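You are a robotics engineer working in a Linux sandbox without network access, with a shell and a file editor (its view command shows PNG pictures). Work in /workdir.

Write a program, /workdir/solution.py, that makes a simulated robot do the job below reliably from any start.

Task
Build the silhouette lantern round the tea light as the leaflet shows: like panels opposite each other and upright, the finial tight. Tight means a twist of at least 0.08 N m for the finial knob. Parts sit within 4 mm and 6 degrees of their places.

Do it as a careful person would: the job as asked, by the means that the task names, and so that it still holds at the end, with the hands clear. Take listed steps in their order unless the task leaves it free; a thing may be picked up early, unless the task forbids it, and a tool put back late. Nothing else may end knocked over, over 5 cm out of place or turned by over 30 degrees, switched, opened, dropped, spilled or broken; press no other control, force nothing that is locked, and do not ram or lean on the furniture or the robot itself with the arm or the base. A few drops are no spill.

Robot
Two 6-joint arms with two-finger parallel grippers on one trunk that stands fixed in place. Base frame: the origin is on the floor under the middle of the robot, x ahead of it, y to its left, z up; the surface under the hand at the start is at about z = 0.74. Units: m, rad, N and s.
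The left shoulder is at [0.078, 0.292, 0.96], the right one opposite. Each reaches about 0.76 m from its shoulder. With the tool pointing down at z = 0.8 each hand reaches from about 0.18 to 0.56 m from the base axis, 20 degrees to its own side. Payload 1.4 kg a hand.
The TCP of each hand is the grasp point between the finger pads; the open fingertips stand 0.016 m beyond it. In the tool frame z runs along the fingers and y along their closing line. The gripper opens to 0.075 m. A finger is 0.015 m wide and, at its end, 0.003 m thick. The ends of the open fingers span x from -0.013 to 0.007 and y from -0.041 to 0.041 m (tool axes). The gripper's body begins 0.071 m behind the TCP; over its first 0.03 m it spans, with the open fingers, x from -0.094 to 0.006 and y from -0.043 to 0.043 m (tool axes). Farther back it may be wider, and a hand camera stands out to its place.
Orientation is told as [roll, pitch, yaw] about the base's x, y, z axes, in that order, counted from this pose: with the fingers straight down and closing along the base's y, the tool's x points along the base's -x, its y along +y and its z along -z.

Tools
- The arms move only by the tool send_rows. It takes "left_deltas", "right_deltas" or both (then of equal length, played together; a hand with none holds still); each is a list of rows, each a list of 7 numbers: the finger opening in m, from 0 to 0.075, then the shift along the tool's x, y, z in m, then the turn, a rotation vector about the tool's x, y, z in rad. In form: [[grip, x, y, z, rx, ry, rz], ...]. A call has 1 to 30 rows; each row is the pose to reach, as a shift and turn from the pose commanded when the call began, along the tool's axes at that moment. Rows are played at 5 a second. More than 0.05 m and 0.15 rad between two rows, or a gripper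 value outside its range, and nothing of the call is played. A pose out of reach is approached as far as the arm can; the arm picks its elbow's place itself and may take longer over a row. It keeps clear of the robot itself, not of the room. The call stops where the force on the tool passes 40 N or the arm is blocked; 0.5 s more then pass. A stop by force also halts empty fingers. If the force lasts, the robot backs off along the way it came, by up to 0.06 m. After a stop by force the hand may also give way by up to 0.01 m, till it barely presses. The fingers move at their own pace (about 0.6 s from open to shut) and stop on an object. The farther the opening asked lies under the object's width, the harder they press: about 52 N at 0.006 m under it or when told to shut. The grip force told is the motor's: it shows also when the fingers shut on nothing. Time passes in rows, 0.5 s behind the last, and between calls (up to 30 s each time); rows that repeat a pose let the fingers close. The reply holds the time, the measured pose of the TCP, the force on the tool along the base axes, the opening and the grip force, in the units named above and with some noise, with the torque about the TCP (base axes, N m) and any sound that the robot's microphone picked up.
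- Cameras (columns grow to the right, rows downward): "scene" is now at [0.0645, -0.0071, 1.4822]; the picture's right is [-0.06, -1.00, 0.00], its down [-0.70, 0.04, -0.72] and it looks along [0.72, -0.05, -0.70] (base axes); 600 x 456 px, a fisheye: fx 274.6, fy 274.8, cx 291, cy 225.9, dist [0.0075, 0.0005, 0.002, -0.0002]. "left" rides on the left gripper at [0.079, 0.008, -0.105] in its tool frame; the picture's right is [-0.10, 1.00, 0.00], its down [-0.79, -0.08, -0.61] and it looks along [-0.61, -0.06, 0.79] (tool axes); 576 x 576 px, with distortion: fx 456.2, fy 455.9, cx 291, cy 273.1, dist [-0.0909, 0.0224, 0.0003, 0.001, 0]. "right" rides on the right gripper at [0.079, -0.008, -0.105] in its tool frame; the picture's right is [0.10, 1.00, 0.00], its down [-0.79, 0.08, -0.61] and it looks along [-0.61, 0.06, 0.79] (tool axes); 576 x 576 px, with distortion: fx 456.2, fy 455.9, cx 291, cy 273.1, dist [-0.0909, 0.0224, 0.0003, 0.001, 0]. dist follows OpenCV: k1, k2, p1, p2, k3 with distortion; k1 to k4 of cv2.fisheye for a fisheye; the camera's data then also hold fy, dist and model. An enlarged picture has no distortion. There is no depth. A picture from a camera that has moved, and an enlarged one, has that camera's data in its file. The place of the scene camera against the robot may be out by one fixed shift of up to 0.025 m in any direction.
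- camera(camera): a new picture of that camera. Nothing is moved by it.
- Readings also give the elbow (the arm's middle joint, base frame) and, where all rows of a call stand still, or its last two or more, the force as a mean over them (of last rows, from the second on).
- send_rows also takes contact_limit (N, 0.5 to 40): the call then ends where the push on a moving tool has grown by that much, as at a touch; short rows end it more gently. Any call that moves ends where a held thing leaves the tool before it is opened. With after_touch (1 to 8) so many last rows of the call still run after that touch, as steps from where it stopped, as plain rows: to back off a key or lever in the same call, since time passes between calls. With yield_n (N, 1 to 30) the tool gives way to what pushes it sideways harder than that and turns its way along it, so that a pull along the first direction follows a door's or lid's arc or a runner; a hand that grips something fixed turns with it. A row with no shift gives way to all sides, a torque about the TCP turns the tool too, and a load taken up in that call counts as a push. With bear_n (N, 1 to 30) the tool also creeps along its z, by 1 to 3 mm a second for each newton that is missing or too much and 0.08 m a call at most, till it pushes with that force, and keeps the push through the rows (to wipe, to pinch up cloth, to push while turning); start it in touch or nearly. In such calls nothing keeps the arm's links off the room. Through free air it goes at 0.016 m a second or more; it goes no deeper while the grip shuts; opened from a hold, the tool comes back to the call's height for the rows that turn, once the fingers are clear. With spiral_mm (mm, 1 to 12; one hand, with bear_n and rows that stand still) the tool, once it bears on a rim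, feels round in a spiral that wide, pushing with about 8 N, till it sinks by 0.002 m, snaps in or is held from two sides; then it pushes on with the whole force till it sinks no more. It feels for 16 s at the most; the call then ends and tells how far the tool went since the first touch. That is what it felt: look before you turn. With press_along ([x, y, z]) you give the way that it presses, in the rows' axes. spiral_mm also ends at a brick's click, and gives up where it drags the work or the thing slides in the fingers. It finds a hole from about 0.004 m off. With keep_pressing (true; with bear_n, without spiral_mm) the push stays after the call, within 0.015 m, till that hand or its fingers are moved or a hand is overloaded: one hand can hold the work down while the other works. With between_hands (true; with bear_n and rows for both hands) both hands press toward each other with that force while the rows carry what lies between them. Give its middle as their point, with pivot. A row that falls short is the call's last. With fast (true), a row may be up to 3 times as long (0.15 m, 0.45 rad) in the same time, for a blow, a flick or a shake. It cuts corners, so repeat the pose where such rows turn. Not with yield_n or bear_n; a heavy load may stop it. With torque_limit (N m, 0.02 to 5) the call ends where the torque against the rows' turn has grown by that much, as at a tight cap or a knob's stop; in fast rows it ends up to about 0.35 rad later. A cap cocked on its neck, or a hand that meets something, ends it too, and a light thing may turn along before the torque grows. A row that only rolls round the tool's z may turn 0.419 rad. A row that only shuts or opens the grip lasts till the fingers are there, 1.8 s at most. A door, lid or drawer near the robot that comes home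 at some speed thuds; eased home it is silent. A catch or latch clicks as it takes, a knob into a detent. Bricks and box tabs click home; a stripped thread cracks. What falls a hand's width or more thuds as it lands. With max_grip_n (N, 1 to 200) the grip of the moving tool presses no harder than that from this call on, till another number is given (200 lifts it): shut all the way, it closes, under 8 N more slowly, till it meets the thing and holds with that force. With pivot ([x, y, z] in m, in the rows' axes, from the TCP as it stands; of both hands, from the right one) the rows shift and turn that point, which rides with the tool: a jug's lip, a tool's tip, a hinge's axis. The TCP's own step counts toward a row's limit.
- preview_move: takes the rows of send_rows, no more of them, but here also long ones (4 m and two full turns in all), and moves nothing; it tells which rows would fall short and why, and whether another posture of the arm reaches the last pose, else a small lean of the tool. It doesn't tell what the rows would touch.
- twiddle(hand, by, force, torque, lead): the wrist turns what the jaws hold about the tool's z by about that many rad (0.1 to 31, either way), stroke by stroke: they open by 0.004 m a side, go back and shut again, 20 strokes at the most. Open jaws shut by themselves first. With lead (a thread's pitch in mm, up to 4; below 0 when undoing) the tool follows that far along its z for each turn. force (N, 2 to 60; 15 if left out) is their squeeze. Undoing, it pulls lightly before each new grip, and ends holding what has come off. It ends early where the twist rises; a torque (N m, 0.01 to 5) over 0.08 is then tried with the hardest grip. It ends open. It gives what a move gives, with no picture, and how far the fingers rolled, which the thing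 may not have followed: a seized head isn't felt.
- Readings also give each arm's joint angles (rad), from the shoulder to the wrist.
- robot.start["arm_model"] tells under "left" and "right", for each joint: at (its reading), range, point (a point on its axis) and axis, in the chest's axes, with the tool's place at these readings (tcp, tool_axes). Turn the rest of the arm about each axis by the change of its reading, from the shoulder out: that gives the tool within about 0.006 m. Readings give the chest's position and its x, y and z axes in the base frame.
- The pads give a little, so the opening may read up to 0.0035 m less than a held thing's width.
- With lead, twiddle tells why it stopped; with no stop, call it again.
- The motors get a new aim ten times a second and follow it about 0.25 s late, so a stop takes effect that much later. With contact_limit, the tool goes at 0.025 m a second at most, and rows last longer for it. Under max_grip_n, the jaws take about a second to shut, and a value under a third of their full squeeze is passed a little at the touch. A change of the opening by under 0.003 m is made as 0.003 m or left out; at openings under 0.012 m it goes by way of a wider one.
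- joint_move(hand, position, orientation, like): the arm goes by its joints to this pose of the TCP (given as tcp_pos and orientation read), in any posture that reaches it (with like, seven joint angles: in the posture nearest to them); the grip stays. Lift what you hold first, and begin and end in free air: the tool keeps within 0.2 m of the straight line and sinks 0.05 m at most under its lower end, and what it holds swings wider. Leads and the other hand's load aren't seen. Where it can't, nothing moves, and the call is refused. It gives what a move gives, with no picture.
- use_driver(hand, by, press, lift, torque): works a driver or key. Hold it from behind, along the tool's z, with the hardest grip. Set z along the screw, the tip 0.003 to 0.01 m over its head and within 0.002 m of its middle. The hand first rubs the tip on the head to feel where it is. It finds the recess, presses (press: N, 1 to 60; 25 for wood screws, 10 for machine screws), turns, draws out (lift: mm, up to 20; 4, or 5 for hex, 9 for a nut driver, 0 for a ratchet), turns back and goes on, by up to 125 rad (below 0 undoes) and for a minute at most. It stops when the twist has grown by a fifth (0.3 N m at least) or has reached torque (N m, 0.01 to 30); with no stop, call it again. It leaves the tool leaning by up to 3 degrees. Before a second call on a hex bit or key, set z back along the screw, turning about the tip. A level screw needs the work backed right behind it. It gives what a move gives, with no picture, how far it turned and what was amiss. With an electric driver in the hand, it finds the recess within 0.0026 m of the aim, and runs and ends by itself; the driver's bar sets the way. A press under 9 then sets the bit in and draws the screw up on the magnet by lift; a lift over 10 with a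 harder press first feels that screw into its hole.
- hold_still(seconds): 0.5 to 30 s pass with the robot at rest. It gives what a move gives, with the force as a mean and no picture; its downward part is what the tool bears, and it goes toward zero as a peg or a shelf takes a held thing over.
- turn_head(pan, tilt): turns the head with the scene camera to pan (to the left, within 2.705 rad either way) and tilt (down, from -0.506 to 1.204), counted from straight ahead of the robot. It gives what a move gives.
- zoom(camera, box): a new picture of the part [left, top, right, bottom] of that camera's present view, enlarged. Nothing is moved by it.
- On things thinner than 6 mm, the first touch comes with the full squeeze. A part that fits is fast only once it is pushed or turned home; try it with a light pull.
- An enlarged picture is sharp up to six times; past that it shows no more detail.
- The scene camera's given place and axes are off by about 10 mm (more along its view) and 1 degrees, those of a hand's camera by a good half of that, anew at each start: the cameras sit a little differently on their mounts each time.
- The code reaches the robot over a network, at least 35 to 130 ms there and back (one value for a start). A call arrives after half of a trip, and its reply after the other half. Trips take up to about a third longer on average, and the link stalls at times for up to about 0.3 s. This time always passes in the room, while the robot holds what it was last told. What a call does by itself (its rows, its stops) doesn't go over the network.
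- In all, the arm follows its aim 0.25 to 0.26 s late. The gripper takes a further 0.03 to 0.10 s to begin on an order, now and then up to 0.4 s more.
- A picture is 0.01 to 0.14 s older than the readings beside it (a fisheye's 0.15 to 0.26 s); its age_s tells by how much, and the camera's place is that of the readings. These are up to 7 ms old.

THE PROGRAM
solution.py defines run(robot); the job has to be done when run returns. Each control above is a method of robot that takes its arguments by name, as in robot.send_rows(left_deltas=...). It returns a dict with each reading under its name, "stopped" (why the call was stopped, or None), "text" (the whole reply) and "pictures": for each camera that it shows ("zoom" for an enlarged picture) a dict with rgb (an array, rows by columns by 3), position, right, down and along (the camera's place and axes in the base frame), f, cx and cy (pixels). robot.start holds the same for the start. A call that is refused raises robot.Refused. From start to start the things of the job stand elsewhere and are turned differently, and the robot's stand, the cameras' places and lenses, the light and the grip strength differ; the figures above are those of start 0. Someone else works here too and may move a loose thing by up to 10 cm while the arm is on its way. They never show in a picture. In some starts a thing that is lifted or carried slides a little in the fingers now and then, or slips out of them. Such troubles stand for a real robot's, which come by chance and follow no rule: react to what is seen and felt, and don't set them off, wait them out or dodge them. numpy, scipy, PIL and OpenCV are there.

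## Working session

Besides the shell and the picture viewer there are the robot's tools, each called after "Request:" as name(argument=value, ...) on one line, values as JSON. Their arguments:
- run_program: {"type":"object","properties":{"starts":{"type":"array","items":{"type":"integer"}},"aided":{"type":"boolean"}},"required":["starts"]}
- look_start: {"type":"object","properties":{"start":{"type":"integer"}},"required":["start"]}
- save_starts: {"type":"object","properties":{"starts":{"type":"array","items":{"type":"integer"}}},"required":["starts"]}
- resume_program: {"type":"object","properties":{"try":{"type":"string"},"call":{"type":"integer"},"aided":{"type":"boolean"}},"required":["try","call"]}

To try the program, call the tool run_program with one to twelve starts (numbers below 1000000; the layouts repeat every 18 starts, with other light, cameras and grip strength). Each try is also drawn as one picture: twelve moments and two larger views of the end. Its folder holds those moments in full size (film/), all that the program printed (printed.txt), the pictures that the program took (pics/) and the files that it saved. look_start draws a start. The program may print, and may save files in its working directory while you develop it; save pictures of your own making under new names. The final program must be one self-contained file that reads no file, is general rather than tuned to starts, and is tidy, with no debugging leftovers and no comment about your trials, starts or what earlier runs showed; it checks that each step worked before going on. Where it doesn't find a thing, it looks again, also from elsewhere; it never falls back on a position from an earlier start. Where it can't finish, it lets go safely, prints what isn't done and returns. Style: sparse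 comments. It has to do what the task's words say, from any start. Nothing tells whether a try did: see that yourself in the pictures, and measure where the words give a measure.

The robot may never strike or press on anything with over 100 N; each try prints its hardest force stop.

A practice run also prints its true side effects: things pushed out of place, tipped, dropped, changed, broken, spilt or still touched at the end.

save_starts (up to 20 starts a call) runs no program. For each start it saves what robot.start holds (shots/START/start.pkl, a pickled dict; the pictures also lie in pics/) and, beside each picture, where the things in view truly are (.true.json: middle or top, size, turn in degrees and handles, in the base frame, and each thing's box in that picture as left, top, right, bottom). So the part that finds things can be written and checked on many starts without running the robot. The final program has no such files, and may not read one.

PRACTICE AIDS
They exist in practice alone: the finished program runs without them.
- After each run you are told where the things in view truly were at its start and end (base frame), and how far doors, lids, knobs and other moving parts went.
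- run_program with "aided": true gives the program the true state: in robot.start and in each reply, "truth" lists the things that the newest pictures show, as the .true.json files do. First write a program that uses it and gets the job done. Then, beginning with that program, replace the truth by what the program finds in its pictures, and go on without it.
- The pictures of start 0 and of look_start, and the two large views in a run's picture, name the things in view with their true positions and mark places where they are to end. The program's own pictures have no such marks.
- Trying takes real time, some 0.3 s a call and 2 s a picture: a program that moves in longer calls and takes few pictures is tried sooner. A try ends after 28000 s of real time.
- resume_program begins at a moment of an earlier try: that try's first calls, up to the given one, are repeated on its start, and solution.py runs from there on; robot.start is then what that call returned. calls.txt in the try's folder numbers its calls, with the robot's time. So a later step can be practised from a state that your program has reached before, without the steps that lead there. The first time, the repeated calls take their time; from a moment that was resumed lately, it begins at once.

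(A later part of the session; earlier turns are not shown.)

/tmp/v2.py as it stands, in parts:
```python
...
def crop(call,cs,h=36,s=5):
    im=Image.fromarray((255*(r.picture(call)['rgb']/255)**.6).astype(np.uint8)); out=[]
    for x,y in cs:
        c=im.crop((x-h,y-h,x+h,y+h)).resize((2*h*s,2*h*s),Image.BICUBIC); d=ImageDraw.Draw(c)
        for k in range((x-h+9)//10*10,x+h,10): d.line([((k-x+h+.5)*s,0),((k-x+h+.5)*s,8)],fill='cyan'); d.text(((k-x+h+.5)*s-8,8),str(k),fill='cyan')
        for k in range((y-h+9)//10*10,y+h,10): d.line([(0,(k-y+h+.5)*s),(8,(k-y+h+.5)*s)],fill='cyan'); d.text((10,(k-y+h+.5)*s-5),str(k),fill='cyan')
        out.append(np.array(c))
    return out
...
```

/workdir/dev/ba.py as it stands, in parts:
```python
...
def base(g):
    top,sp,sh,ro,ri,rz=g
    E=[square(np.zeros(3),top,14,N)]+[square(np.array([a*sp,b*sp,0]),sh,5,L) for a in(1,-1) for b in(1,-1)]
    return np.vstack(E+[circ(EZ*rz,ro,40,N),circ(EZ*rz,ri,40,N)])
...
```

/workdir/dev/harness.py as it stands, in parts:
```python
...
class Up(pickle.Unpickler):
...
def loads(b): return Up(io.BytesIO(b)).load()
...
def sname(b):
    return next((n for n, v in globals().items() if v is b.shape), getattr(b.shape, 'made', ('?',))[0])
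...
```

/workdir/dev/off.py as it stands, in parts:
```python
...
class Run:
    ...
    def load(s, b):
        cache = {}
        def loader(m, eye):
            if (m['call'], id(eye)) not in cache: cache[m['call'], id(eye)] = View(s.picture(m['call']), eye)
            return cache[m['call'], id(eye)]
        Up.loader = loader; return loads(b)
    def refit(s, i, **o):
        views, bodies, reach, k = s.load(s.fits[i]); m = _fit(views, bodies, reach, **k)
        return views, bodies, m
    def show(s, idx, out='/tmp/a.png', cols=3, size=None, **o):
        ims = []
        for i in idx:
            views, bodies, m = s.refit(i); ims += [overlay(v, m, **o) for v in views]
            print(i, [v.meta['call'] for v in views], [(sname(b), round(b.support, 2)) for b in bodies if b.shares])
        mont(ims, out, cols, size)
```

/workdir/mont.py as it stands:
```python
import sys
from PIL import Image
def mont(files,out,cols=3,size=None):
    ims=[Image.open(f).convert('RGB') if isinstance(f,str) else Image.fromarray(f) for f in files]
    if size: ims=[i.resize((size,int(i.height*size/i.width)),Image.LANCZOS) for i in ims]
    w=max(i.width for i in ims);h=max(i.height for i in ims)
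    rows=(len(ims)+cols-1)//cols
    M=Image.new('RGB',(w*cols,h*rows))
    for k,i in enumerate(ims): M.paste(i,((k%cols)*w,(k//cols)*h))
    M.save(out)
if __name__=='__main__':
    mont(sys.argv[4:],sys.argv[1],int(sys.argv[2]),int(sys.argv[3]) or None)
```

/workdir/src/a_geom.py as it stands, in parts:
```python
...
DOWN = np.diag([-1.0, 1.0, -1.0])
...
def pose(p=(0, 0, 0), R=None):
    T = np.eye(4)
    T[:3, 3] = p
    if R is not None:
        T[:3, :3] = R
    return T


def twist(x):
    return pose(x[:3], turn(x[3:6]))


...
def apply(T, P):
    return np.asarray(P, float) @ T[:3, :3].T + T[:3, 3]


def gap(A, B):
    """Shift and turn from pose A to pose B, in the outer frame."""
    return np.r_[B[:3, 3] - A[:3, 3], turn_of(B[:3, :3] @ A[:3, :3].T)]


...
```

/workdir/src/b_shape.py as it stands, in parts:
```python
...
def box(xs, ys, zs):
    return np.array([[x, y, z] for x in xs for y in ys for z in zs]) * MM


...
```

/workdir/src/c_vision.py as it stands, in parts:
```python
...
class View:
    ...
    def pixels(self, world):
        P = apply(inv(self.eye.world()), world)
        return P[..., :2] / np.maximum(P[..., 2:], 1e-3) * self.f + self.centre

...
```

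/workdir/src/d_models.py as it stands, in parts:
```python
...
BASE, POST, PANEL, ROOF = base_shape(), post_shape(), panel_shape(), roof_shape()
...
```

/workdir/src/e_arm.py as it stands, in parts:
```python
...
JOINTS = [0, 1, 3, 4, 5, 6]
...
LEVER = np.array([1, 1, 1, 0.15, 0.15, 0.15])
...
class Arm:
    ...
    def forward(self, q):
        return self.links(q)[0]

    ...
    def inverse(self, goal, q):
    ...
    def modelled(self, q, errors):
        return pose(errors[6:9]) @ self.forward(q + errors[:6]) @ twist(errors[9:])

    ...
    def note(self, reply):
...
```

```bash
cd /workdir; cut -c1-170 runs/012_start0/printed.txt | head -75; echo; head -12 runs/012_start1/printed.txt | cut -c1-200; grep -c "line up" runs/012_start8/printed.txt; grep -E "tuned|spot|take|corner|down|confirm" runs/012_start8/printed.txt | cut -c1-170 | head -30
```

```text
  27 f12 tuned 6 [ -5.6 -10.   12.6 -33.5 -20.3  88.8  -5.4   5.9   1.6   2.5  -0.5   0.1   0.8  -1.4  -2. ] [2.  1.1 1.1 3.8 7.2 6.4]
  40 f18 tuned 6 [-5.5  2.9  8.1 -3.1  1.1  6.3  0.  -0.7  1.2  1.2 -0.2 -2.3 -5.3  5.3  0.3] [1.1 1.2 1.4 3.8 4.3 3.9]
## checkpoint 0 call 40 t 95.9
  43 f19 spot tea light 0.68 [ 0.  -0.4 -1.4  2.5  1.  -0. ]
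  46 f19 take left 0.0 [-1.1 -0.4  0.8  1.9  0.1 -5.6] 0.0364
  56 f24 line up [ 0.3 -1.1  2.1] [ 3.7 -8.2 -3.9] 0.65
  59 f26 light down [ 0.6 -0.3 -0.1  8.3  2.5  0.8]
  64 f28 confirm tea light 0.57 [ 0.7 -0.3 -0.3  9.9 -0.7 -0. ]
## checkpoint 1 call 64 t 137.1
  67 f29 spot post 0.88 [  2.6   2.9  -0.5   3.1 -11.3  -1.2]
  70 f29 take left 10.0 [ 0.  -0.5 -0.4  0.3 -2.9  3.8] 0.0115
  80 f34 line up [-1.9 -0.  -6.6] [ 3.5 15.6  2. ] 0.71
  83 f36 line up [-2.2  1.  -6.3] [ 9.2 13.8  2.4] 0.72
  86 f38 line up [-2.7  0.7 -4.8] [ 6.3 11.7  2.3] 0.63
  89 f40 line up [-1.6  0.6 -6.7] [ 5.1  9.5 -2.3] 0.71
  90 f40 touch [-2.3 -3.7 -2. ] [ 172.1 -168.5   -1.2] 0.71 [5.7, -6.6, 0.9]
  91 f40 side [ 2.2  4.  -2.5] [ 163.1 -170.5    0.9] 0.71 [-1.2, 6.5, 0.3]
  92 f40 side [ 3.5  0.7 -2.7] [ 172.7 -163.2   -2.7] 0.71 [-0.6, 1.0, 1.3]
  93 f40 side [ 2.4  3.3 -2.4] [ 165.2 -169.    -0.8] 0.71 [4.3, -2.0, 1.9]
  95 f42 corner [-0.2  0.4 -1.6] [ 167.1 -175.2    1. ] 0.79 [4.3, -2.0, 1.9]
  96 f42 upright [-0.  -0.5 -6.6] [1.6 0.4 3.1] 0.79 [-5.0, 4.6, -0.6]
  99 f44 down [  0.1   0.1 -19.7] [ 2.9  0.7 -0.9] 0.71 [3.9, -4.8, 7.9]
 104 f46 confirm post 0.85 [ 0.1 -0.3  0.3 -6.  -0.3  0. ]
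## checkpoint 2 call 104 t 189.5
 107 f47 spot post 0.88 [  1.9   1.4  -0.6  -2.9 -11.5  -1.1]
 112 f47 take left 0.0 [-0.1 -1.7  0.2 -3.  -0.8 -1.6] 0.0115
 121 f52 line up [-2.6  0.8 -3. ] [7.5 9.5 0.1] 0.75
 124 f54 line up [-1.8  0.7 -2.8] [ 5.9  6.5 -3.5] 0.79
 125 f54 touch [-4.7 -3.2 -1. ] [ 171.1 -173.9    4.7] 0.79 [2.7, -2.8, -0.6]
 126 f54 side [-2.   5.3 -0.8] [ 153.4 -178.7    4.7] 0.79 [6.8, -2.3, 0.3]
 127 f54 side [ 5.2  1.5 -2.7] [ 169.1 -159.8   -2.1] 0.79 [3.3, -0.5, 1.5]
 128 f54 side [ 2.8  3.9 -2.9] [ 162.8 -163.1   -1.2] 0.79 [-6.2, 6.9, -0.8]
 130 f56 corner [-0.7 -0.1 -3. ] [ 170.7 -170.     4.1] 0.87 [-6.2, 6.9, -0.8]
 131 f56 upright [ 0.5 -1.8 -9.1] [11.4  2.1  2.7] 0.87 [-6.6, 3.6, -1.8]
 134 f58 down [  0.2  -0.  -19.9] [ 7.6  6.3 -1.4] 0.9 [5.7, -3.0, 10.0]
 139 f60 confirm post 0.86 [ 0.  -0.   0.2  1.2  0.7  0. ]
## checkpoint 3 call 139 t 233.0
 142 f61 spot post 0.84 [ 0.3  1.3 -1.1 -1.3 -7.8 -1.4]
 147 f61 take left 0.0 [-1.7 -1.1 -0.5 -2.8  4.3 -2. ] 0.0115
 156 f66 line up [ 2.1 -0.1 -5.9] [ 3.  -5.8 -0.6] 0.76
 159 f68 line up [2.6 1.8 4.3] [ 7.5 -9.2  1.2] 0.83
 162 f70 line up [ 2.   0.3 -5.7] [ 5.6 -7.2 -1.2] 0.8
 165 f72 line up [ 2.  -0.7 -4.7] [  1.9 -25.2   2.9] 0.6
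 166 f72 touch [-2.7 -2.9 -4.1] [-166.8  163.2   -4. ] 0.6 [-8.1, 4.6, -1.7]
 167 f72 side [ 1.7 16.2 -6.8] [-130.8  171.7   -2.1] 0.6 [-4.5, 2.4, -0.3]
 168 f72 side [26.4 -0.2 -7.4] [-171.9   92.7   -7.4] 0.6 [1.0, 1.2, -3.3]
 169 f72 side [18.5  6.1 -8.5] [-152.6  115.8   -4.5] 0.6 [3.4, -1.2, 3.9]
 171 f74 corner [20.6  8.   0.3] [-152.1  135.5   -2.9] 0.78 [3.4, -1.2, 3.9]
 172 f74 upright [22.9  6.9  2. ] [  9.6 -66.1   6.4] 0.78 [6.9, -3.1, 3.1]
 175 f76 down [20.3  8.3  1.4] [ 15.3 -64.4  13.1] 0.84 [5.8, -0.4, 16.6]
 179 f78 line up [-0.  -1.7 -0.4] [ 0.9 -7.7 -4.5] 0.84
 180 f78 touch [-4.2 -4.2 -1.2] [-181.7  175.     0.4] 0.84 [0.5, -0.7, 3.2]
 181 f78 side [-0.5  3.6 -1.3] [-160.9  171.7   -1.1] 0.84 [-6.8, 1.1, 0.1]
 182 f78 side [ 3.3  0.6 -1.7] [-174.   164.5    4. ] 0.84 [-3.9, 1.0, 2.1]
 183 f78 side [ 1.9  1.7 -1.5] [-171.2  166.7   -2.9] 0.84 [-0.5, -0.8, 3.3]
 185 f80 corner [-0.  -0.5 -3.4] [-183.5  174.3   -1.5] 0.72 [-0.5, -0.8, 3.3]
 186 f80 upright [ 0.7 -1.1 -2.9] [-8.3  2.  -2.2] 0.72 [-0.6, -0.6, -2.2]
 189 f82 down [  0.2  -0.1 -19.7] [ 1.7 -0.6  4.4] 0.77 [0.7, -0.1, 7.0]
 194 f84 confirm post 0.84 [ 0.2 -0.5  0.2 -5.5 -1.8 -0. ]
## checkpoint 4 call 194 t 296.1
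 197 f85 spot post 0.85 [ 1.7  0.5 -0.5 -6.8 -9.7 -1.1]
 201 f85 take left 0.0 [ 0.2  1.1 -0.8  2.   2.3  2.5] 0.0116
 208 f89 line up [ 1.4 -0.6 -5.6] [  1.  -25.    2.3] 0.61
 211 f91 line up [-0.3 -1.3  4.7] [  1.6  13.  -12.9] 0.9
 214 f93 line up [-0.7   0.51 -0.28] [ 3.9  4.7 -3.7] 0.84
 215 f93 touch [-4.  -4.  -1.6] [-171.6  178.1   -2.7] 0.84 [2.0, 0.1, 4.7]
 216 f93 side [ 0.4  2.4 -2.9] [-161.5  169.6   -0.9] 0.84 [-2.2, -2.3, 2.3]
 217 f93 side [ 1.9  0.1 -2.9] [-177.2  169.1   -3.1] 0.84 [-5.2, 0.4, 0.9]
 218 f93 side [ 1.3  1.1 -2.9] [-168.8  169.9    3.4] 0.84 [-0.8, -0.4, -0.3]
 220 f95 corner [-0.8 -0.6 -3.9] [-182.5  180.2    5.8] 0.86 [-0.8, -0.4, -0.3]
 221 f95 upright [-0.2 -1.4 -7.3] [-4.5  2.2  1.9] 0.86 [4.4, -3.9, -0.3]
 224 f97 down [  0.1  -0.3 -21. ] [7.  0.1 8.6] 0.89 [1.5, -1.2, 6.3]
 229 f99 confirm post 0.93 [ 0.3 -0.   0.1 -1.7 -2.7  0. ]
## checkpoint 5 call 229 t 334.1
 232 f100 spot panel 0.91 [  -1.1   -3.5   -0.1 -108.3   -0.2   -1.5]

  28 f12 tuned 6 [ 14.7 -72.8  58.   11.5  -9.    8.2  18.9  -2.8   6.    7.   -0.9  20.8  -3.4   2.6   0.1] [ 6.3 10.1  8.7 17.2  8.4 18. ]
  42 f18 tuned 6 [  3.6  -4.1  -2.2 -18.4   8.8  -2.7  -5.5  -0.9  -0.7   1.6  -0.7  -0.6   4.9   0.9   0.2] [0.9 1.3 1.  6.3 6.4 6.5]
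## checkpoint 0 call 42 t 110.2
  45 f19 spot tea light 0.62 [-2.2  0.   0.   2.7 -0.9 -0. ]
  49 f19 take left 0.0 [-0.   1.1 -0.9  1.5 -0.7  2. ] 0.036
  58 f24 line up [-1.2  0.3 -0.1] [-0.3 -3.5  4. ] 0.67
  61 f26 light down [-1.8  0.2  1.   3.2 17.7 -2.6]
  66 f28 confirm tea light 0.53 [-0.7 -0.2 -0.3  7.8 -1.6 -0. ]
## checkpoint 1 call 66 t 149.3
  69 f29 spot post 0.71 [  2.7  -8.4  -0.1  -5.3 -10.6  -0.8]
  75 f29 take left 10.0 [ 1.5  0.3  1.   1.8 -3.5 -0. ] 0.0116
  84 f34 line up [-1.   3.2 -7.4] [12.2  9.3 -2.2] 0.81
24
  28 f12 tuned 6 [ -4.1  -2.1   5.4 -19.8 -27.4  63.9  -3.6   7.9   1.6   1.8  -1.   -0.1  -0.6   5.9  -1.2] [1.1 1.2 1.2 6.  4.7 5.9]
  41 f18 tuned 6 [ 11.9  -4.1  13.3 -13.6  32.1 -45.5   1.    1.3   5.5   7.2  -1.1  -9.    1.9  -0.1  -0.6] [1.3 1.6 1.3 6.6 7.3 5.6]
  44 f19 spot tea light 0.58 [ 1.6  1.4 -1.7  3.7  6.7 -0. ]
  47 f19 take left 0.0 [-0.2 -0.4  0.8 -2.  -2.3  3.5] 0.0364
  59 f26 light down [-0.3  0.1  0.3  9.2  2.5  2. ]
  64 f28 confirm tea light 0.56 [-0.2  0.1 -0.3  8.5 -6.4 -0. ]
  67 f29 spot post 0.87 [ 1.3  4.7  0.5  8.2 -1.8  0.3]
  71 f29 take left 20.0 [ 1.2  1.  -0.   2.1 -2.4  0.9] 0.0114
  87 f37 corner [ 0.6  0.4 -4.2] [-170.7  170.1   -4.2] 0.77 [-8.4, 4.8, -1.5]
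  91 f39 down [ -0.2  -0.1 -19.6] [-7.4 11.7  9.5] 0.91 [3.5, -1.9, 7.5]
  96 f41 confirm post 0.9 [-0.  -0.2  0.3 -1.3 -0.9  0. ]
  99 f42 spot post 0.88 [ 1.1  2.7  0.5  1.9 -0.8 -0.2]
 103 f42 take left 10.0 [ 0.7 -0.   0.1 -3.5 -0.5  0.8] 0.0114
 116 f48 corner [-0.8 -0.2 -4.3] [-170.1  212.7   -5. ] 0.73 [4.4, -5.0, 0.8]
 120 f50 down [  0.4   0.1 -16.1] [ -4.6 -28.    8.4] 0.82 [2.2, -0.8, 6.9]
 125 f52 confirm post 0.94 [ 0.2 -0.   0.5 -0.7 -2.   0. ]
 128 f53 spot post 0.9 [-1.1  3.  -0.8  4.2 -1.7 -0.6]
 131 f53 take left 10.0 [ 0.8  0.6 -0.  -1.3  0.3  0.4] 0.0114
 152 f64 corner [-0.6 -0.8 -3.9] [-171.8  172.1   -4. ] 0.87 [-4.7, 1.3, -3.0]
 156 f66 down [ -0.   -0.3 -19.8] [-6.8 10.3  1. ] 0.94 [1.4, -2.8, 6.4]
 161 f68 confirm post 0.9 [-0.  -0.3  0.4 -3.1 -1.1 -0. ]
 164 f69 spot post 0.89 [ 1.3  2.   0.1 -0.1 -2.4 -0.1]
 168 f69 take left 0.0 [ 2.1  0.4  0.3 -1.  -6.7  1.6] 0.0114
 187 f79 corner [-0.7 -0.6 -3.8] [-180.4  179.4   -6.5] 0.87 [-5.1, 0.4, 0.9]
 191 f81 down [  0.1   0.  -19.3] [-2.6  3.   6.2] 0.88 [0.6, -0.3, 6.8]
 196 f83 confirm post 0.79 [-0.  -0.1  0.1 -3.3  1.8 -0. ]
 199 f84 spot panel 0.89 [  0.1  -3.3  -0.2 -98.1   0.7   3.5]
 203 f84 take right 10.0 [ 0.  -0.1 -0.6  3.4  1.1 -1.9] 0.0012
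 244 f107 down [-25.9  -0.2   0.3] [39.1  0.1  0.2] tops [-35.9  -0.2] [36.5  0. ] [0.68 0.72 0.84] [0.5, 0.4, 2.8]
 282 f129 down [-30.6   6.5   1.7] [34.4  6.8  1.7] tops [-39.    0.3] [35.5 -2.6] [0.86 0.87 0.76] [-2.3, 0.6, 2.7]
```

```bash
cd /workdir; cat > /tmp/v1.py <<'E'
exec(open('/workdir/dev/off.py').read())
r=Run('012_start1'); r.show([33,37],cols=4,size=400,out='/tmp/a.png')
r=Run('012_start0'); r.show([174,176],cols=4,size=400,out='/tmp/b.png')
mont(['/tmp/a.png','/tmp/b.png'],'/tmp/a.png',1)
E
python3 /tmp/v1.py
```

```text
33 [83, 84] [('BASE', np.float64(0.95)), ('POST', np.float64(0.81))]
37 [89, 90] [('BASE', np.float64(0.97)), ('POST', np.float64(0.88))]
174 [369, 370] [('BASE', np.float64(0.85)), ('POST', np.float64(0.87)), ('POST', np.float64(0.72)), ('PANEL', np.float64(0.92))]
176 [372, 373] [('BASE', np.float64(0.76)), ('POST', np.float64(0.84)), ('POST', np.float64(0.75)), ('PANEL', np.float64(0.82))]
```

View /tmp/a.png

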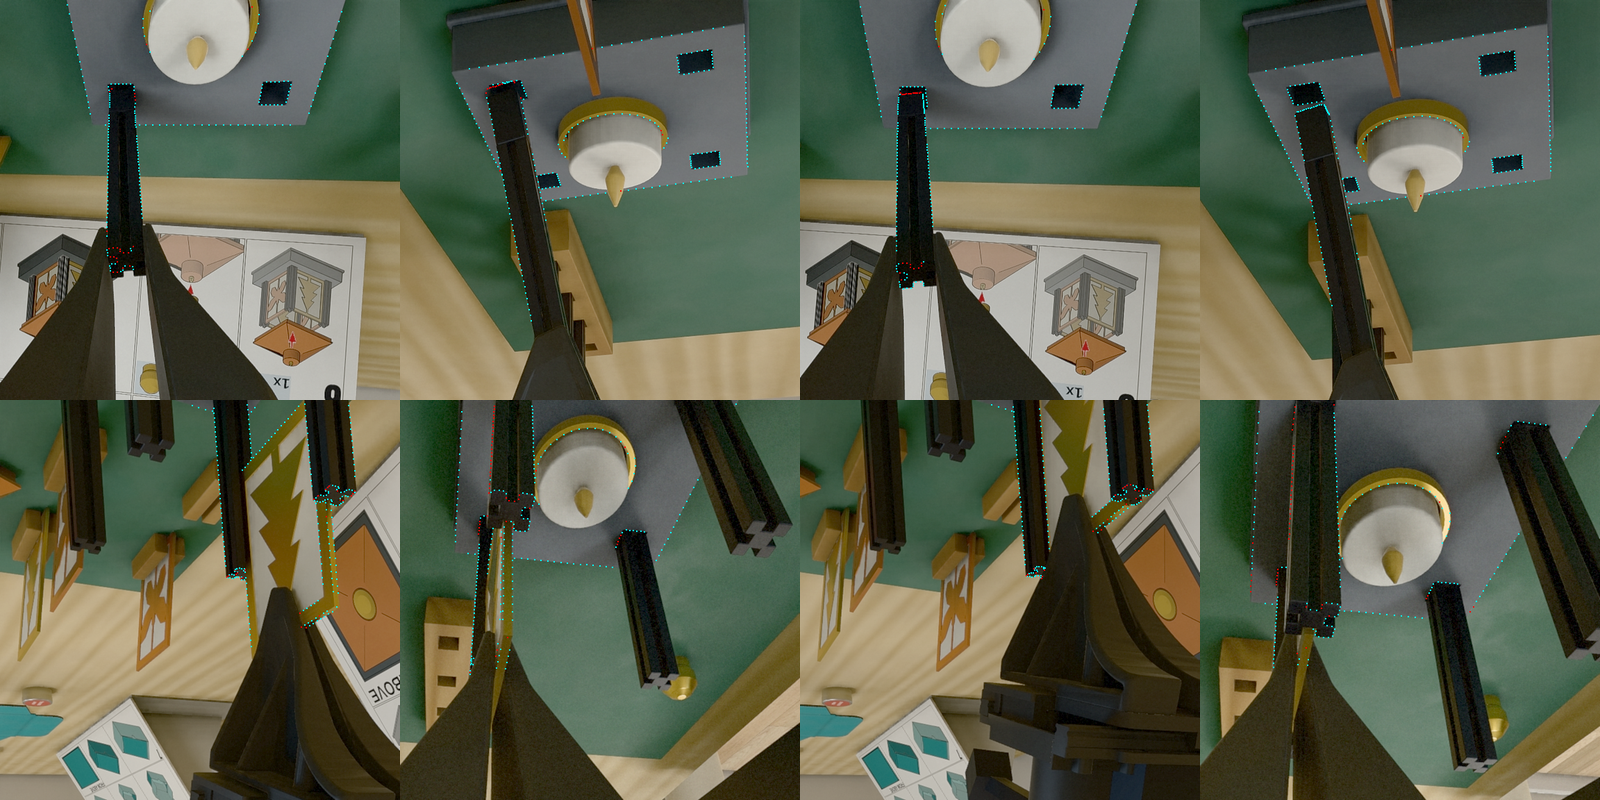

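```bash
cd /workdir; cat > /tmp/v1.py <<'E'
exec(open('/workdir/dev/off.py').read())
r=Run('012_start1'); r.show(range(6,12),cols=3,size=420)
job=r.load(r.states['0'][1]); a=job.arms[0]
print(np.array([np.r_[q,gap(a.forward(q),T)*1000,gap(a.modelled(q,a.errors),T)*1000] for q,T in a.sightings]).round(1))
E
python3 /tmp/v1.py
```

```text
6 [16] [('BASE', np.float64(0.98))]
7 [18] [('BASE', np.float64(0.67))]
8 [21] [('BASE', np.float64(0.98))]
9 [23] [('BASE', np.float64(0.98))]
10 [25] [('BASE', np.float64(0.54))]
11 [27] [('BASE', np.float64(0.98))]
[[  0.3   0.4   1.2   1.2   1.3  -1.3  -2.8   0.9  -1.9   8.9  -2.9   5.2  -5.1   5.    2.6  17.2  -1.8  13.1]
 [  0.1  -0.    2.7  -0.3   0.9  -0.6   6.6 -17.3  -4.6  -8.    4.4 -29.8  -0.4   1.1   5.   -0.6   1.9 -16.7]
 [  0.7   0.9   0.8   1.4   1.9   1.2   2.8  -0.4  -4.8  -8.4   4.1   3.9  -0.    0.1  -7.6  -0.1  -1.6   9.6]
 [  0.9   0.    2.1   0.5   1.8   0.7   0.6  -0.6  -3.8   8.9   6.3  -5.   -5.4  -0.3   7.   16.5  -2.4   6.4]
 [ -0.4   0.1   2.3   0.9   0.6  -1.8  12.5 -36.7 -15.3 -23.1  -9.6 -23.9   6.3 -10.1  -8.7 -17.2  -8.4 -18. ]
 [  0.5   0.4   1.4   1.2   1.3   0.1  -0.8  -1.6  -1.8  -1.    4.3  -2.7   5.    4.1   1.6   4.8  -0.1   6. ]]
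```

View /tmp/a.png

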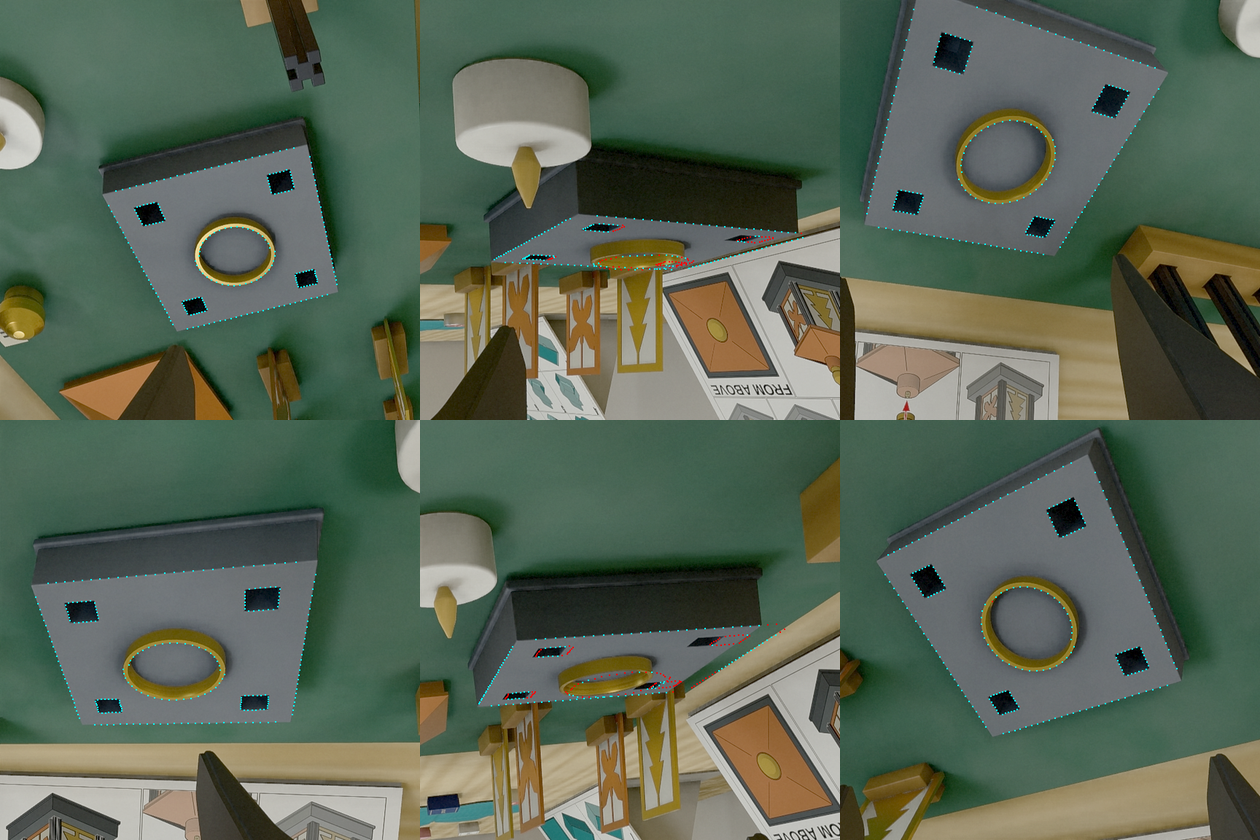

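```bash
cd /workdir; sed -n '/spot panel/,$p' runs/012_start0/printed.txt | cut -c1-150 | head -24; echo; sed -n '/spot panel/,$p' runs/012_start8/printed.txt | cut -c1-150 | head -26
```

```text
 232 f100 spot panel 0.91 [  -1.1   -3.5   -0.1 -108.3   -0.2   -1.5]
 236 f100 take right 20.0 [ 1.3 -0.1 -0.3  1.7 -3.3 -5. ] 0.0014
 246 f105 line up [-2.7  1.2  0.9] [-7.2 -0.5  4.1] 0.91
 249 f107 line up [-0.27  0.24 -0.91] [ 1.4 -0.9 -2.4] 0.92
 253 f109 pushed [-34.    2.6  78.1] [29.7  2.1 91.2] tops [-39.    2.2] [36.2  0.3] [0.93 0.89 0.9 ] [5.2, 4.6, 1.5]
 257 f111 back [-34.6  -0.6  78.2] [29.  -1.  91.5] tops [-39.4  -0.1] [36.3  0.7] [0.94 0.88 0.84] [6.3, 3.8, 0.8]
 260 f113 level [-36.   -2.   79.6] [29.  -1.9 80. ] tops [-39.4  -1.6] [36.2  0.6] [0.91 0.87 0.88] [-6.8, -5.4, -3.2]
 263 f115 centre [-33.8  -2.4  76.8] [31.2 -2.7 76.6] tops [-37.1  -2.1] [37.4  0.4] [0.91 0.87 0.82] [-6.3, -5.2, -1.7]
 268 f117 swung [-31.6   1.1  72.7] [33.4  0.7 72.8] tops [-36.    0.5] [36.2  0.2] [0.94 0.9  0.88] [0.2, 0.0, -2.6]
 271 f119 half [-32.4  -0.3  42.4] [32.6  0.2 42.2] tops [-36.2  -0.3] [36.2  0.1] [0.94 0.9  0.83] [5.6, 4.6, 1.2]
 274 f121 down [-25.8  -0.4   2.6] [39.2 -0.   2.8] tops [-36.3  -0.4] [36.5  0.2] [0.83 0.73 0.81] [0.1, -0.4, 1.5]
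 278 f123 line up [-2.4 -6.8 -3.5] [-13.6   3.3  -8.5] 0.94
 281 f125 line up [ 1.  -0.8  2.2] [ 1.   1.8 -2.2] 0.95
 285 f127 pushed [-30.5   6.3  77.6] [33.2  6.5 91. ] tops [-38.8   0.3] [36.2  0.2] [0.92 0.9  0.91] [3.5, 4.7, -0.2]
 289 f129 back [-34.3  -1.   79.8] [29.2 -1.3 93.6] tops [-39.   -0.6] [36.4  0.4] [0.94 0.89 0.9 ] [7.1, 5.3, 1.0]
 292 f131 level [-35.6  -1.8  81. ] [29.4 -2.1 81.6] tops [-39.1  -1.5] [36.3  0.6] [0.92 0.84 0.87] [-4.9, -4.4, -3.0]
 295 f133 centre [-32.7  -1.   77.5] [32.3 -1.  77.5] tops [-36.1  -0.6] [38.5  0.3] [0.91 0.87 0.81] [-5.0, -6.2, -1.9]
 300 f135 swung [-31.1  -0.   74. ] [33.9  0.1 74.1] tops [-35.8   0.1] [37.   0.8] [0.95 0.9  0.84] [-3.0, -2.5, -1.5]
 303 f137 half [-31.2   0.1  45.9] [33.8  0.4 45.8] tops [-36.1  -0.1] [36.4  0.4] [0.84 0.89 0.84] [6.9, 5.2, 0.8]
 306 f139 down [-27.7  -1.    1.8] [37.3 -1.1  1.9] tops [-38.2  -0.3] [36.4 -0.8] [0.83 0.75 0.84] [1.1, 1.3, 2.6]
 310 f141 line up [-0.4 -5.8 -3.4] [-7.1  3.7  0.2] 0.93
 313 f143 line up [ 2.8 -2.6  1.6] [ 2.4 -3.7 -3.1] 0.93
 316 f145 line up [0.05 0.42 0.19] [ 1.5 -3.4 -1.3] 0.94
 320 f147 pushed [-30.9   6.1  80.1] [32.7  5.8 93.4] tops [-38.8   0.4] [36.6  0.4] [0.95 0.91 0.9 ] [4.8, 6.0, 0.5]

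 199 f84 spot panel 0.89 [  0.1  -3.3  -0.2 -98.1   0.7   3.5]
 203 f84 take right 10.0 [ 0.  -0.1 -0.6  3.4  1.1 -1.9] 0.0012
 213 f89 line up [-0.8 -1.2  6.7] [10.9  9.2  1.1] 0.82
 216 f91 line up [ 1.9 -2.   0.7] [ 1.5 -2.9 -4.6] 0.8
 219 f93 line up [-0.22  0.25  0.6 ] [ 0.8 -1.5  0.6] 0.81
 223 f95 pushed [-29.3   5.   76.4] [34.3  5.2 89.6] tops [-37.2   0. ] [33.7  0.1] [0.81 0.93 0.91] [6.0, 5.1, 3.1]
 227 f97 back [-34.8  -1.6  78.6] [28.8 -1.8 92.3] tops [-39.4  -1.2] [36.   0.1] [0.86 0.85 0.93] [5.9, 3.7, 0.0]
 230 f99 level [-36.2  -1.1  80.2] [28.8 -1.3 80.3] tops [-39.4  -1.1] [35.9  0. ] [0.82 0.93 0.92] [-5.5, -5.3, -2.9]
 233 f101 centre [-32.8  -0.3  77.3] [32.2 -0.2 77.2] tops [-36.3   0. ] [35.6  0.1] [0.8  0.82 0.91] [-5.6, -5.3, -1.8]
 238 f103 swung [-33.3   2.3  70.2] [31.7  2.1 69.9] tops [-36.4   2.2] [36.   2.1] [0.77 0.9  0.88] [6.7, 5.2, 1.2]
 241 f105 half [-31.3  -0.4  47.6] [33.7  0.  47.9] tops [-36.1  -0.3] [37.  -0.3] [0.76 0.87 0.93] [-0.1, 0.4, 1.9]
 244 f107 down [-25.9  -0.2   0.3] [39.1  0.1  0.2] tops [-35.9  -0.2] [36.5  0. ] [0.68 0.72 0.84] [0.5, 0.4, 2.8]
 248 f109 line up [-0.5 -7.7 -3.3] [-9.2  3.7 -6.6] 0.86
 251 f111 line up [ 2.  -0.9  2.7] [ 7.2 -4.6 -8. ] 0.87
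 254 f113 line up [-1.6 -2.2 -0.7] [-4.   6.4 -2. ] 0.85
 257 f115 line up [ 1.8  0.9 -0.3] [ 2.4 -5.5 -0.3] 0.86
 261 f117 pushed [-35.3   4.3  78.5] [28.5  4.3 91.3] tops [-36.4  -2.8] [35.4 -0.2] [0.84 0.96 0.91] [4.9, 3.3, 0.2]
 265 f119 back [-45.2   4.7  78.1] [18.8  3.9 89.6] tops [-36.1  -2.8] [35.5 -0.2] [0.83 0.9  0.94] [7.2, 3.4, 1.1]
 268 f121 level [-42.    4.5  81.3] [23.   4.3 80.3] tops [-36.1  -2.8] [35.5 -0.2] [0.79 0.86 0.94] [-5.3, -5.8, -3.1]
 271 f123 centre [-33.6   4.3  77.9] [31.4  4.2 77.7] tops [-36.4  -3. ] [37.6 -0.3] [0.79 0.86 0.89] [-6.8, -6.0, -3.0]
 276 f125 swung [-30.5   4.5  69.8] [34.5  4.8 69.7] tops [-36.8  -0.1] [35.3 -3. ] [0.77 0.91 0.9 ] [5.7, 5.1, 1.7]
 279 f127 half [-32.    5.1  45.8] [33.   5.5 45.7] tops [-39.2   0.1] [35.5 -2.9] [0.79 0.88 0.91] [0.1, 1.7, 2.8]
 282 f129 down [-30.6   6.5   1.7] [34.4  6.8  1.7] tops [-39.    0.3] [35.5 -2.6] [0.86 0.87 0.76] [-2.3, 0.6, 2.7]
 286 f131 line up [ 4.9 -3.1 -1.5] [ -3.9 -12.  -11.1] 0.87
 289 f133 line up [ 1.8 -2.2 -0.7] [ 2.8 -2.8 -0.3] 0.87
 292 f135 line up [ 1.8 -1.9  2.3] [-3.2 -6.2 -1.1] 0.84
```

```bash
cd /workdir; cat > dev/lash.py <<'E'
exec(open('/workdir/dev/off.py').read())
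from scipy.optimize import least_squares
def data(name):
    r=Run(name); f='/tmp/%s.pkl'%name
    job=r.load(r.states['0'][1])
    if os.path.exists(f): return r,job,pickle.load(open(f,'rb'))
    S={}
    for i in range(len(r.fits)):
        Up.loader=lambda m,e:m['call']; v,bs,_,k=loads(r.fits[i])
        if {sname(p[1]) for p in k['pairs']}!={'BASE'}: continue
        views,bodies,m=r.refit(i); base=[b for b in bodies if b.shape is BASE][0]
        for v in views:
            h,n=base.shares.get(v,(0,1))
            if h>.75*n and n>70: S[v.meta['call']]=(r.log[v.meta['call']][1]['camera'],v.eye.parent.T)
    pickle.dump(S,open(f,'wb')); return r,job,S
def history(r,job,a):
    """per call: reading q and list of aims"""
    out=[]; cmd=None
    for n,(name,k,rep) in enumerate(r.log):
        aims=[]
        if name=='joint_move' and k['hand']==a.name:
            cmd=pose(k['position'],Rotation.from_euler('xyz',k['orientation']).as_matrix()@DOWN); aims=[a.inverse(cmd,np.array(k['like'])[JOINTS])]; qa=aims[0]
        if name=='send_rows' and a.name+'_deltas' in k:
            for row in k[a.name+'_deltas']: T=cmd@twist(np.array(row[1:])); qa=a.inverse(T,qa); aims.append(qa)
            cmd=T
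        if a.name+'_tcp_pos' in rep: a.note(rep)
        out.append((a.q.copy(),aims,rep.get(a.name+'_wrist_force')))
    return out
if __name__=='__main__':
  for name in sys.argv[1:]:
    r,job,S=data(name)
    for a in job.arms:
        H=history(r,job,a); calls=[c for c in S if S[c][0]==a.name]
        calls=[c for i,c in enumerate(calls) if i==0 or np.abs(H[c][0]-H[calls[i-1]][0]).max()>.002]
        # reconstructed joint path through a play operator
        path=[]; q=H[0][0]; idx=[]
        for qr,aims,_ in H:
            for x in aims: q=np.clip(q,x-a.sag-a.drag,x-a.sag+a.drag); path.append(q)
            if aims: path[-1]=qr
            q=qr; path.append(q); idx.append(len(path)-1)
        def states(b):
            z=path[0].copy(); out=[]
            for q in path: z=np.clip(z,q-b,q+b); out.append(z-q)
            return np.array(out)[idx]
        def res(x,use):
            d=states(np.abs(x[15:21])*use)
            return np.concatenate([gap(a.modelled(H[c][0]+d[c],x[:15]),S[c][1])*LEVER*1000 for c in calls]+[x[:15]/np.r_[[.05]*6,[.015]*3,[.0025]*3,[.008]*3]*.3])
        for use in (np.zeros(6),np.ones(6)):
            s=least_squares(res,np.r_[a.errors,[.003]*6],args=(use,),loss='soft_l1',x_scale=.003,max_nfev=25)
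            R=s.fun[:-15].reshape(-1,6); print(name,a.name,len(calls),'rms',R.std(0),'med',np.median(np.abs(R),0),'lash',np.abs(s.x[15:])*1000*use)
E
python3 dev/lash.py 012_start0 012_start8
```

```text
012_start0 left 42 rms [1.02 1.13 0.73 0.51 0.53 0.48] med [0.62 0.98 0.54 0.36 0.38 0.37] lash [0. 0. 0. 0. 0. 0.]
012_start0 left 42 rms [1.04 1.   0.8  0.5  0.54 0.38] med [0.64 0.41 0.55 0.34 0.38 0.18] lash [2.64 0.   0.05 0.06 0.05 1.56]
012_start0 right 40 rms [0.92 0.78 0.85 0.31 0.66 0.39] med [0.75 0.32 0.54 0.27 0.19 0.28] lash [0. 0. 0. 0. 0. 0.]
012_start0 right 40 rms [0.86 0.66 0.85 0.3  0.66 0.41] med [0.67 0.27 0.57 0.26 0.19 0.23] lash [2.75 0.   0.43 0.03 0.11 1.68]
012_start8 left 40 rms [0.95 0.89 1.05 0.59 0.4  0.47] med [0.63 0.58 0.64 0.32 0.33 0.4 ] lash [0. 0. 0. 0. 0. 0.]
012_start8 left 40 rms [1.   0.86 1.15 0.56 0.41 0.41] med [0.59 0.35 0.53 0.34 0.28 0.34] lash [1.6  0.   1.44 1.43 0.   1.11]
012_start8 right 58 rms [0.91 1.17 0.59 0.36 0.55 0.41] med [0.56 1.05 0.44 0.22 0.27 0.32] lash [0. 0. 0. 0. 0. 0.]
012_start8 right 58 rms [0.69 0.82 0.58 0.37 0.6  0.33] med [0.27 0.57 0.49 0.16 0.28 0.24] lash [3.78 0.   0.   0.05 0.03 2.27]
```

```bash
cd /workdir; cat > /tmp/v1.py <<'E'
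exec(open('/workdir/dev/off.py').read())
r=Run('012_start1'); ims=[]
for i in (9,6):
    views,bodies,m=r.refit(i); p=[b for b in bodies if b.shape is BASE][0]; v=views[0]
    im=Image.fromarray((255*(v.rgb/255)**.5).astype(np.uint8)).resize((1728,1728),Image.BICUBIC); d=ImageDraw.Draw(im)
    for h,z,c in ((54,0,'cyan'),(54,-23,'red'),(56,-23,'yellow'),(56,-26,'magenta')):
        for x,y in (v.pixels(apply(p.T,box((-h,h),(-h,h),(z,))))+.5)*3: d.ellipse([x-2,y-2,x+2,y+2],fill=c)
    uv=(v.pixels(apply(p.T,box((-54,54),(-54,54),(-15,))))+.5)*3
    for x,y in uv[np.argsort(uv[:,1])[:2]]: ims.append(np.array(im.crop((x-180,y-180,x+180,y+180))))
mont(ims,'/tmp/a.png',4)
E
python3 /tmp/v1.py
```

```text
(no output)
```

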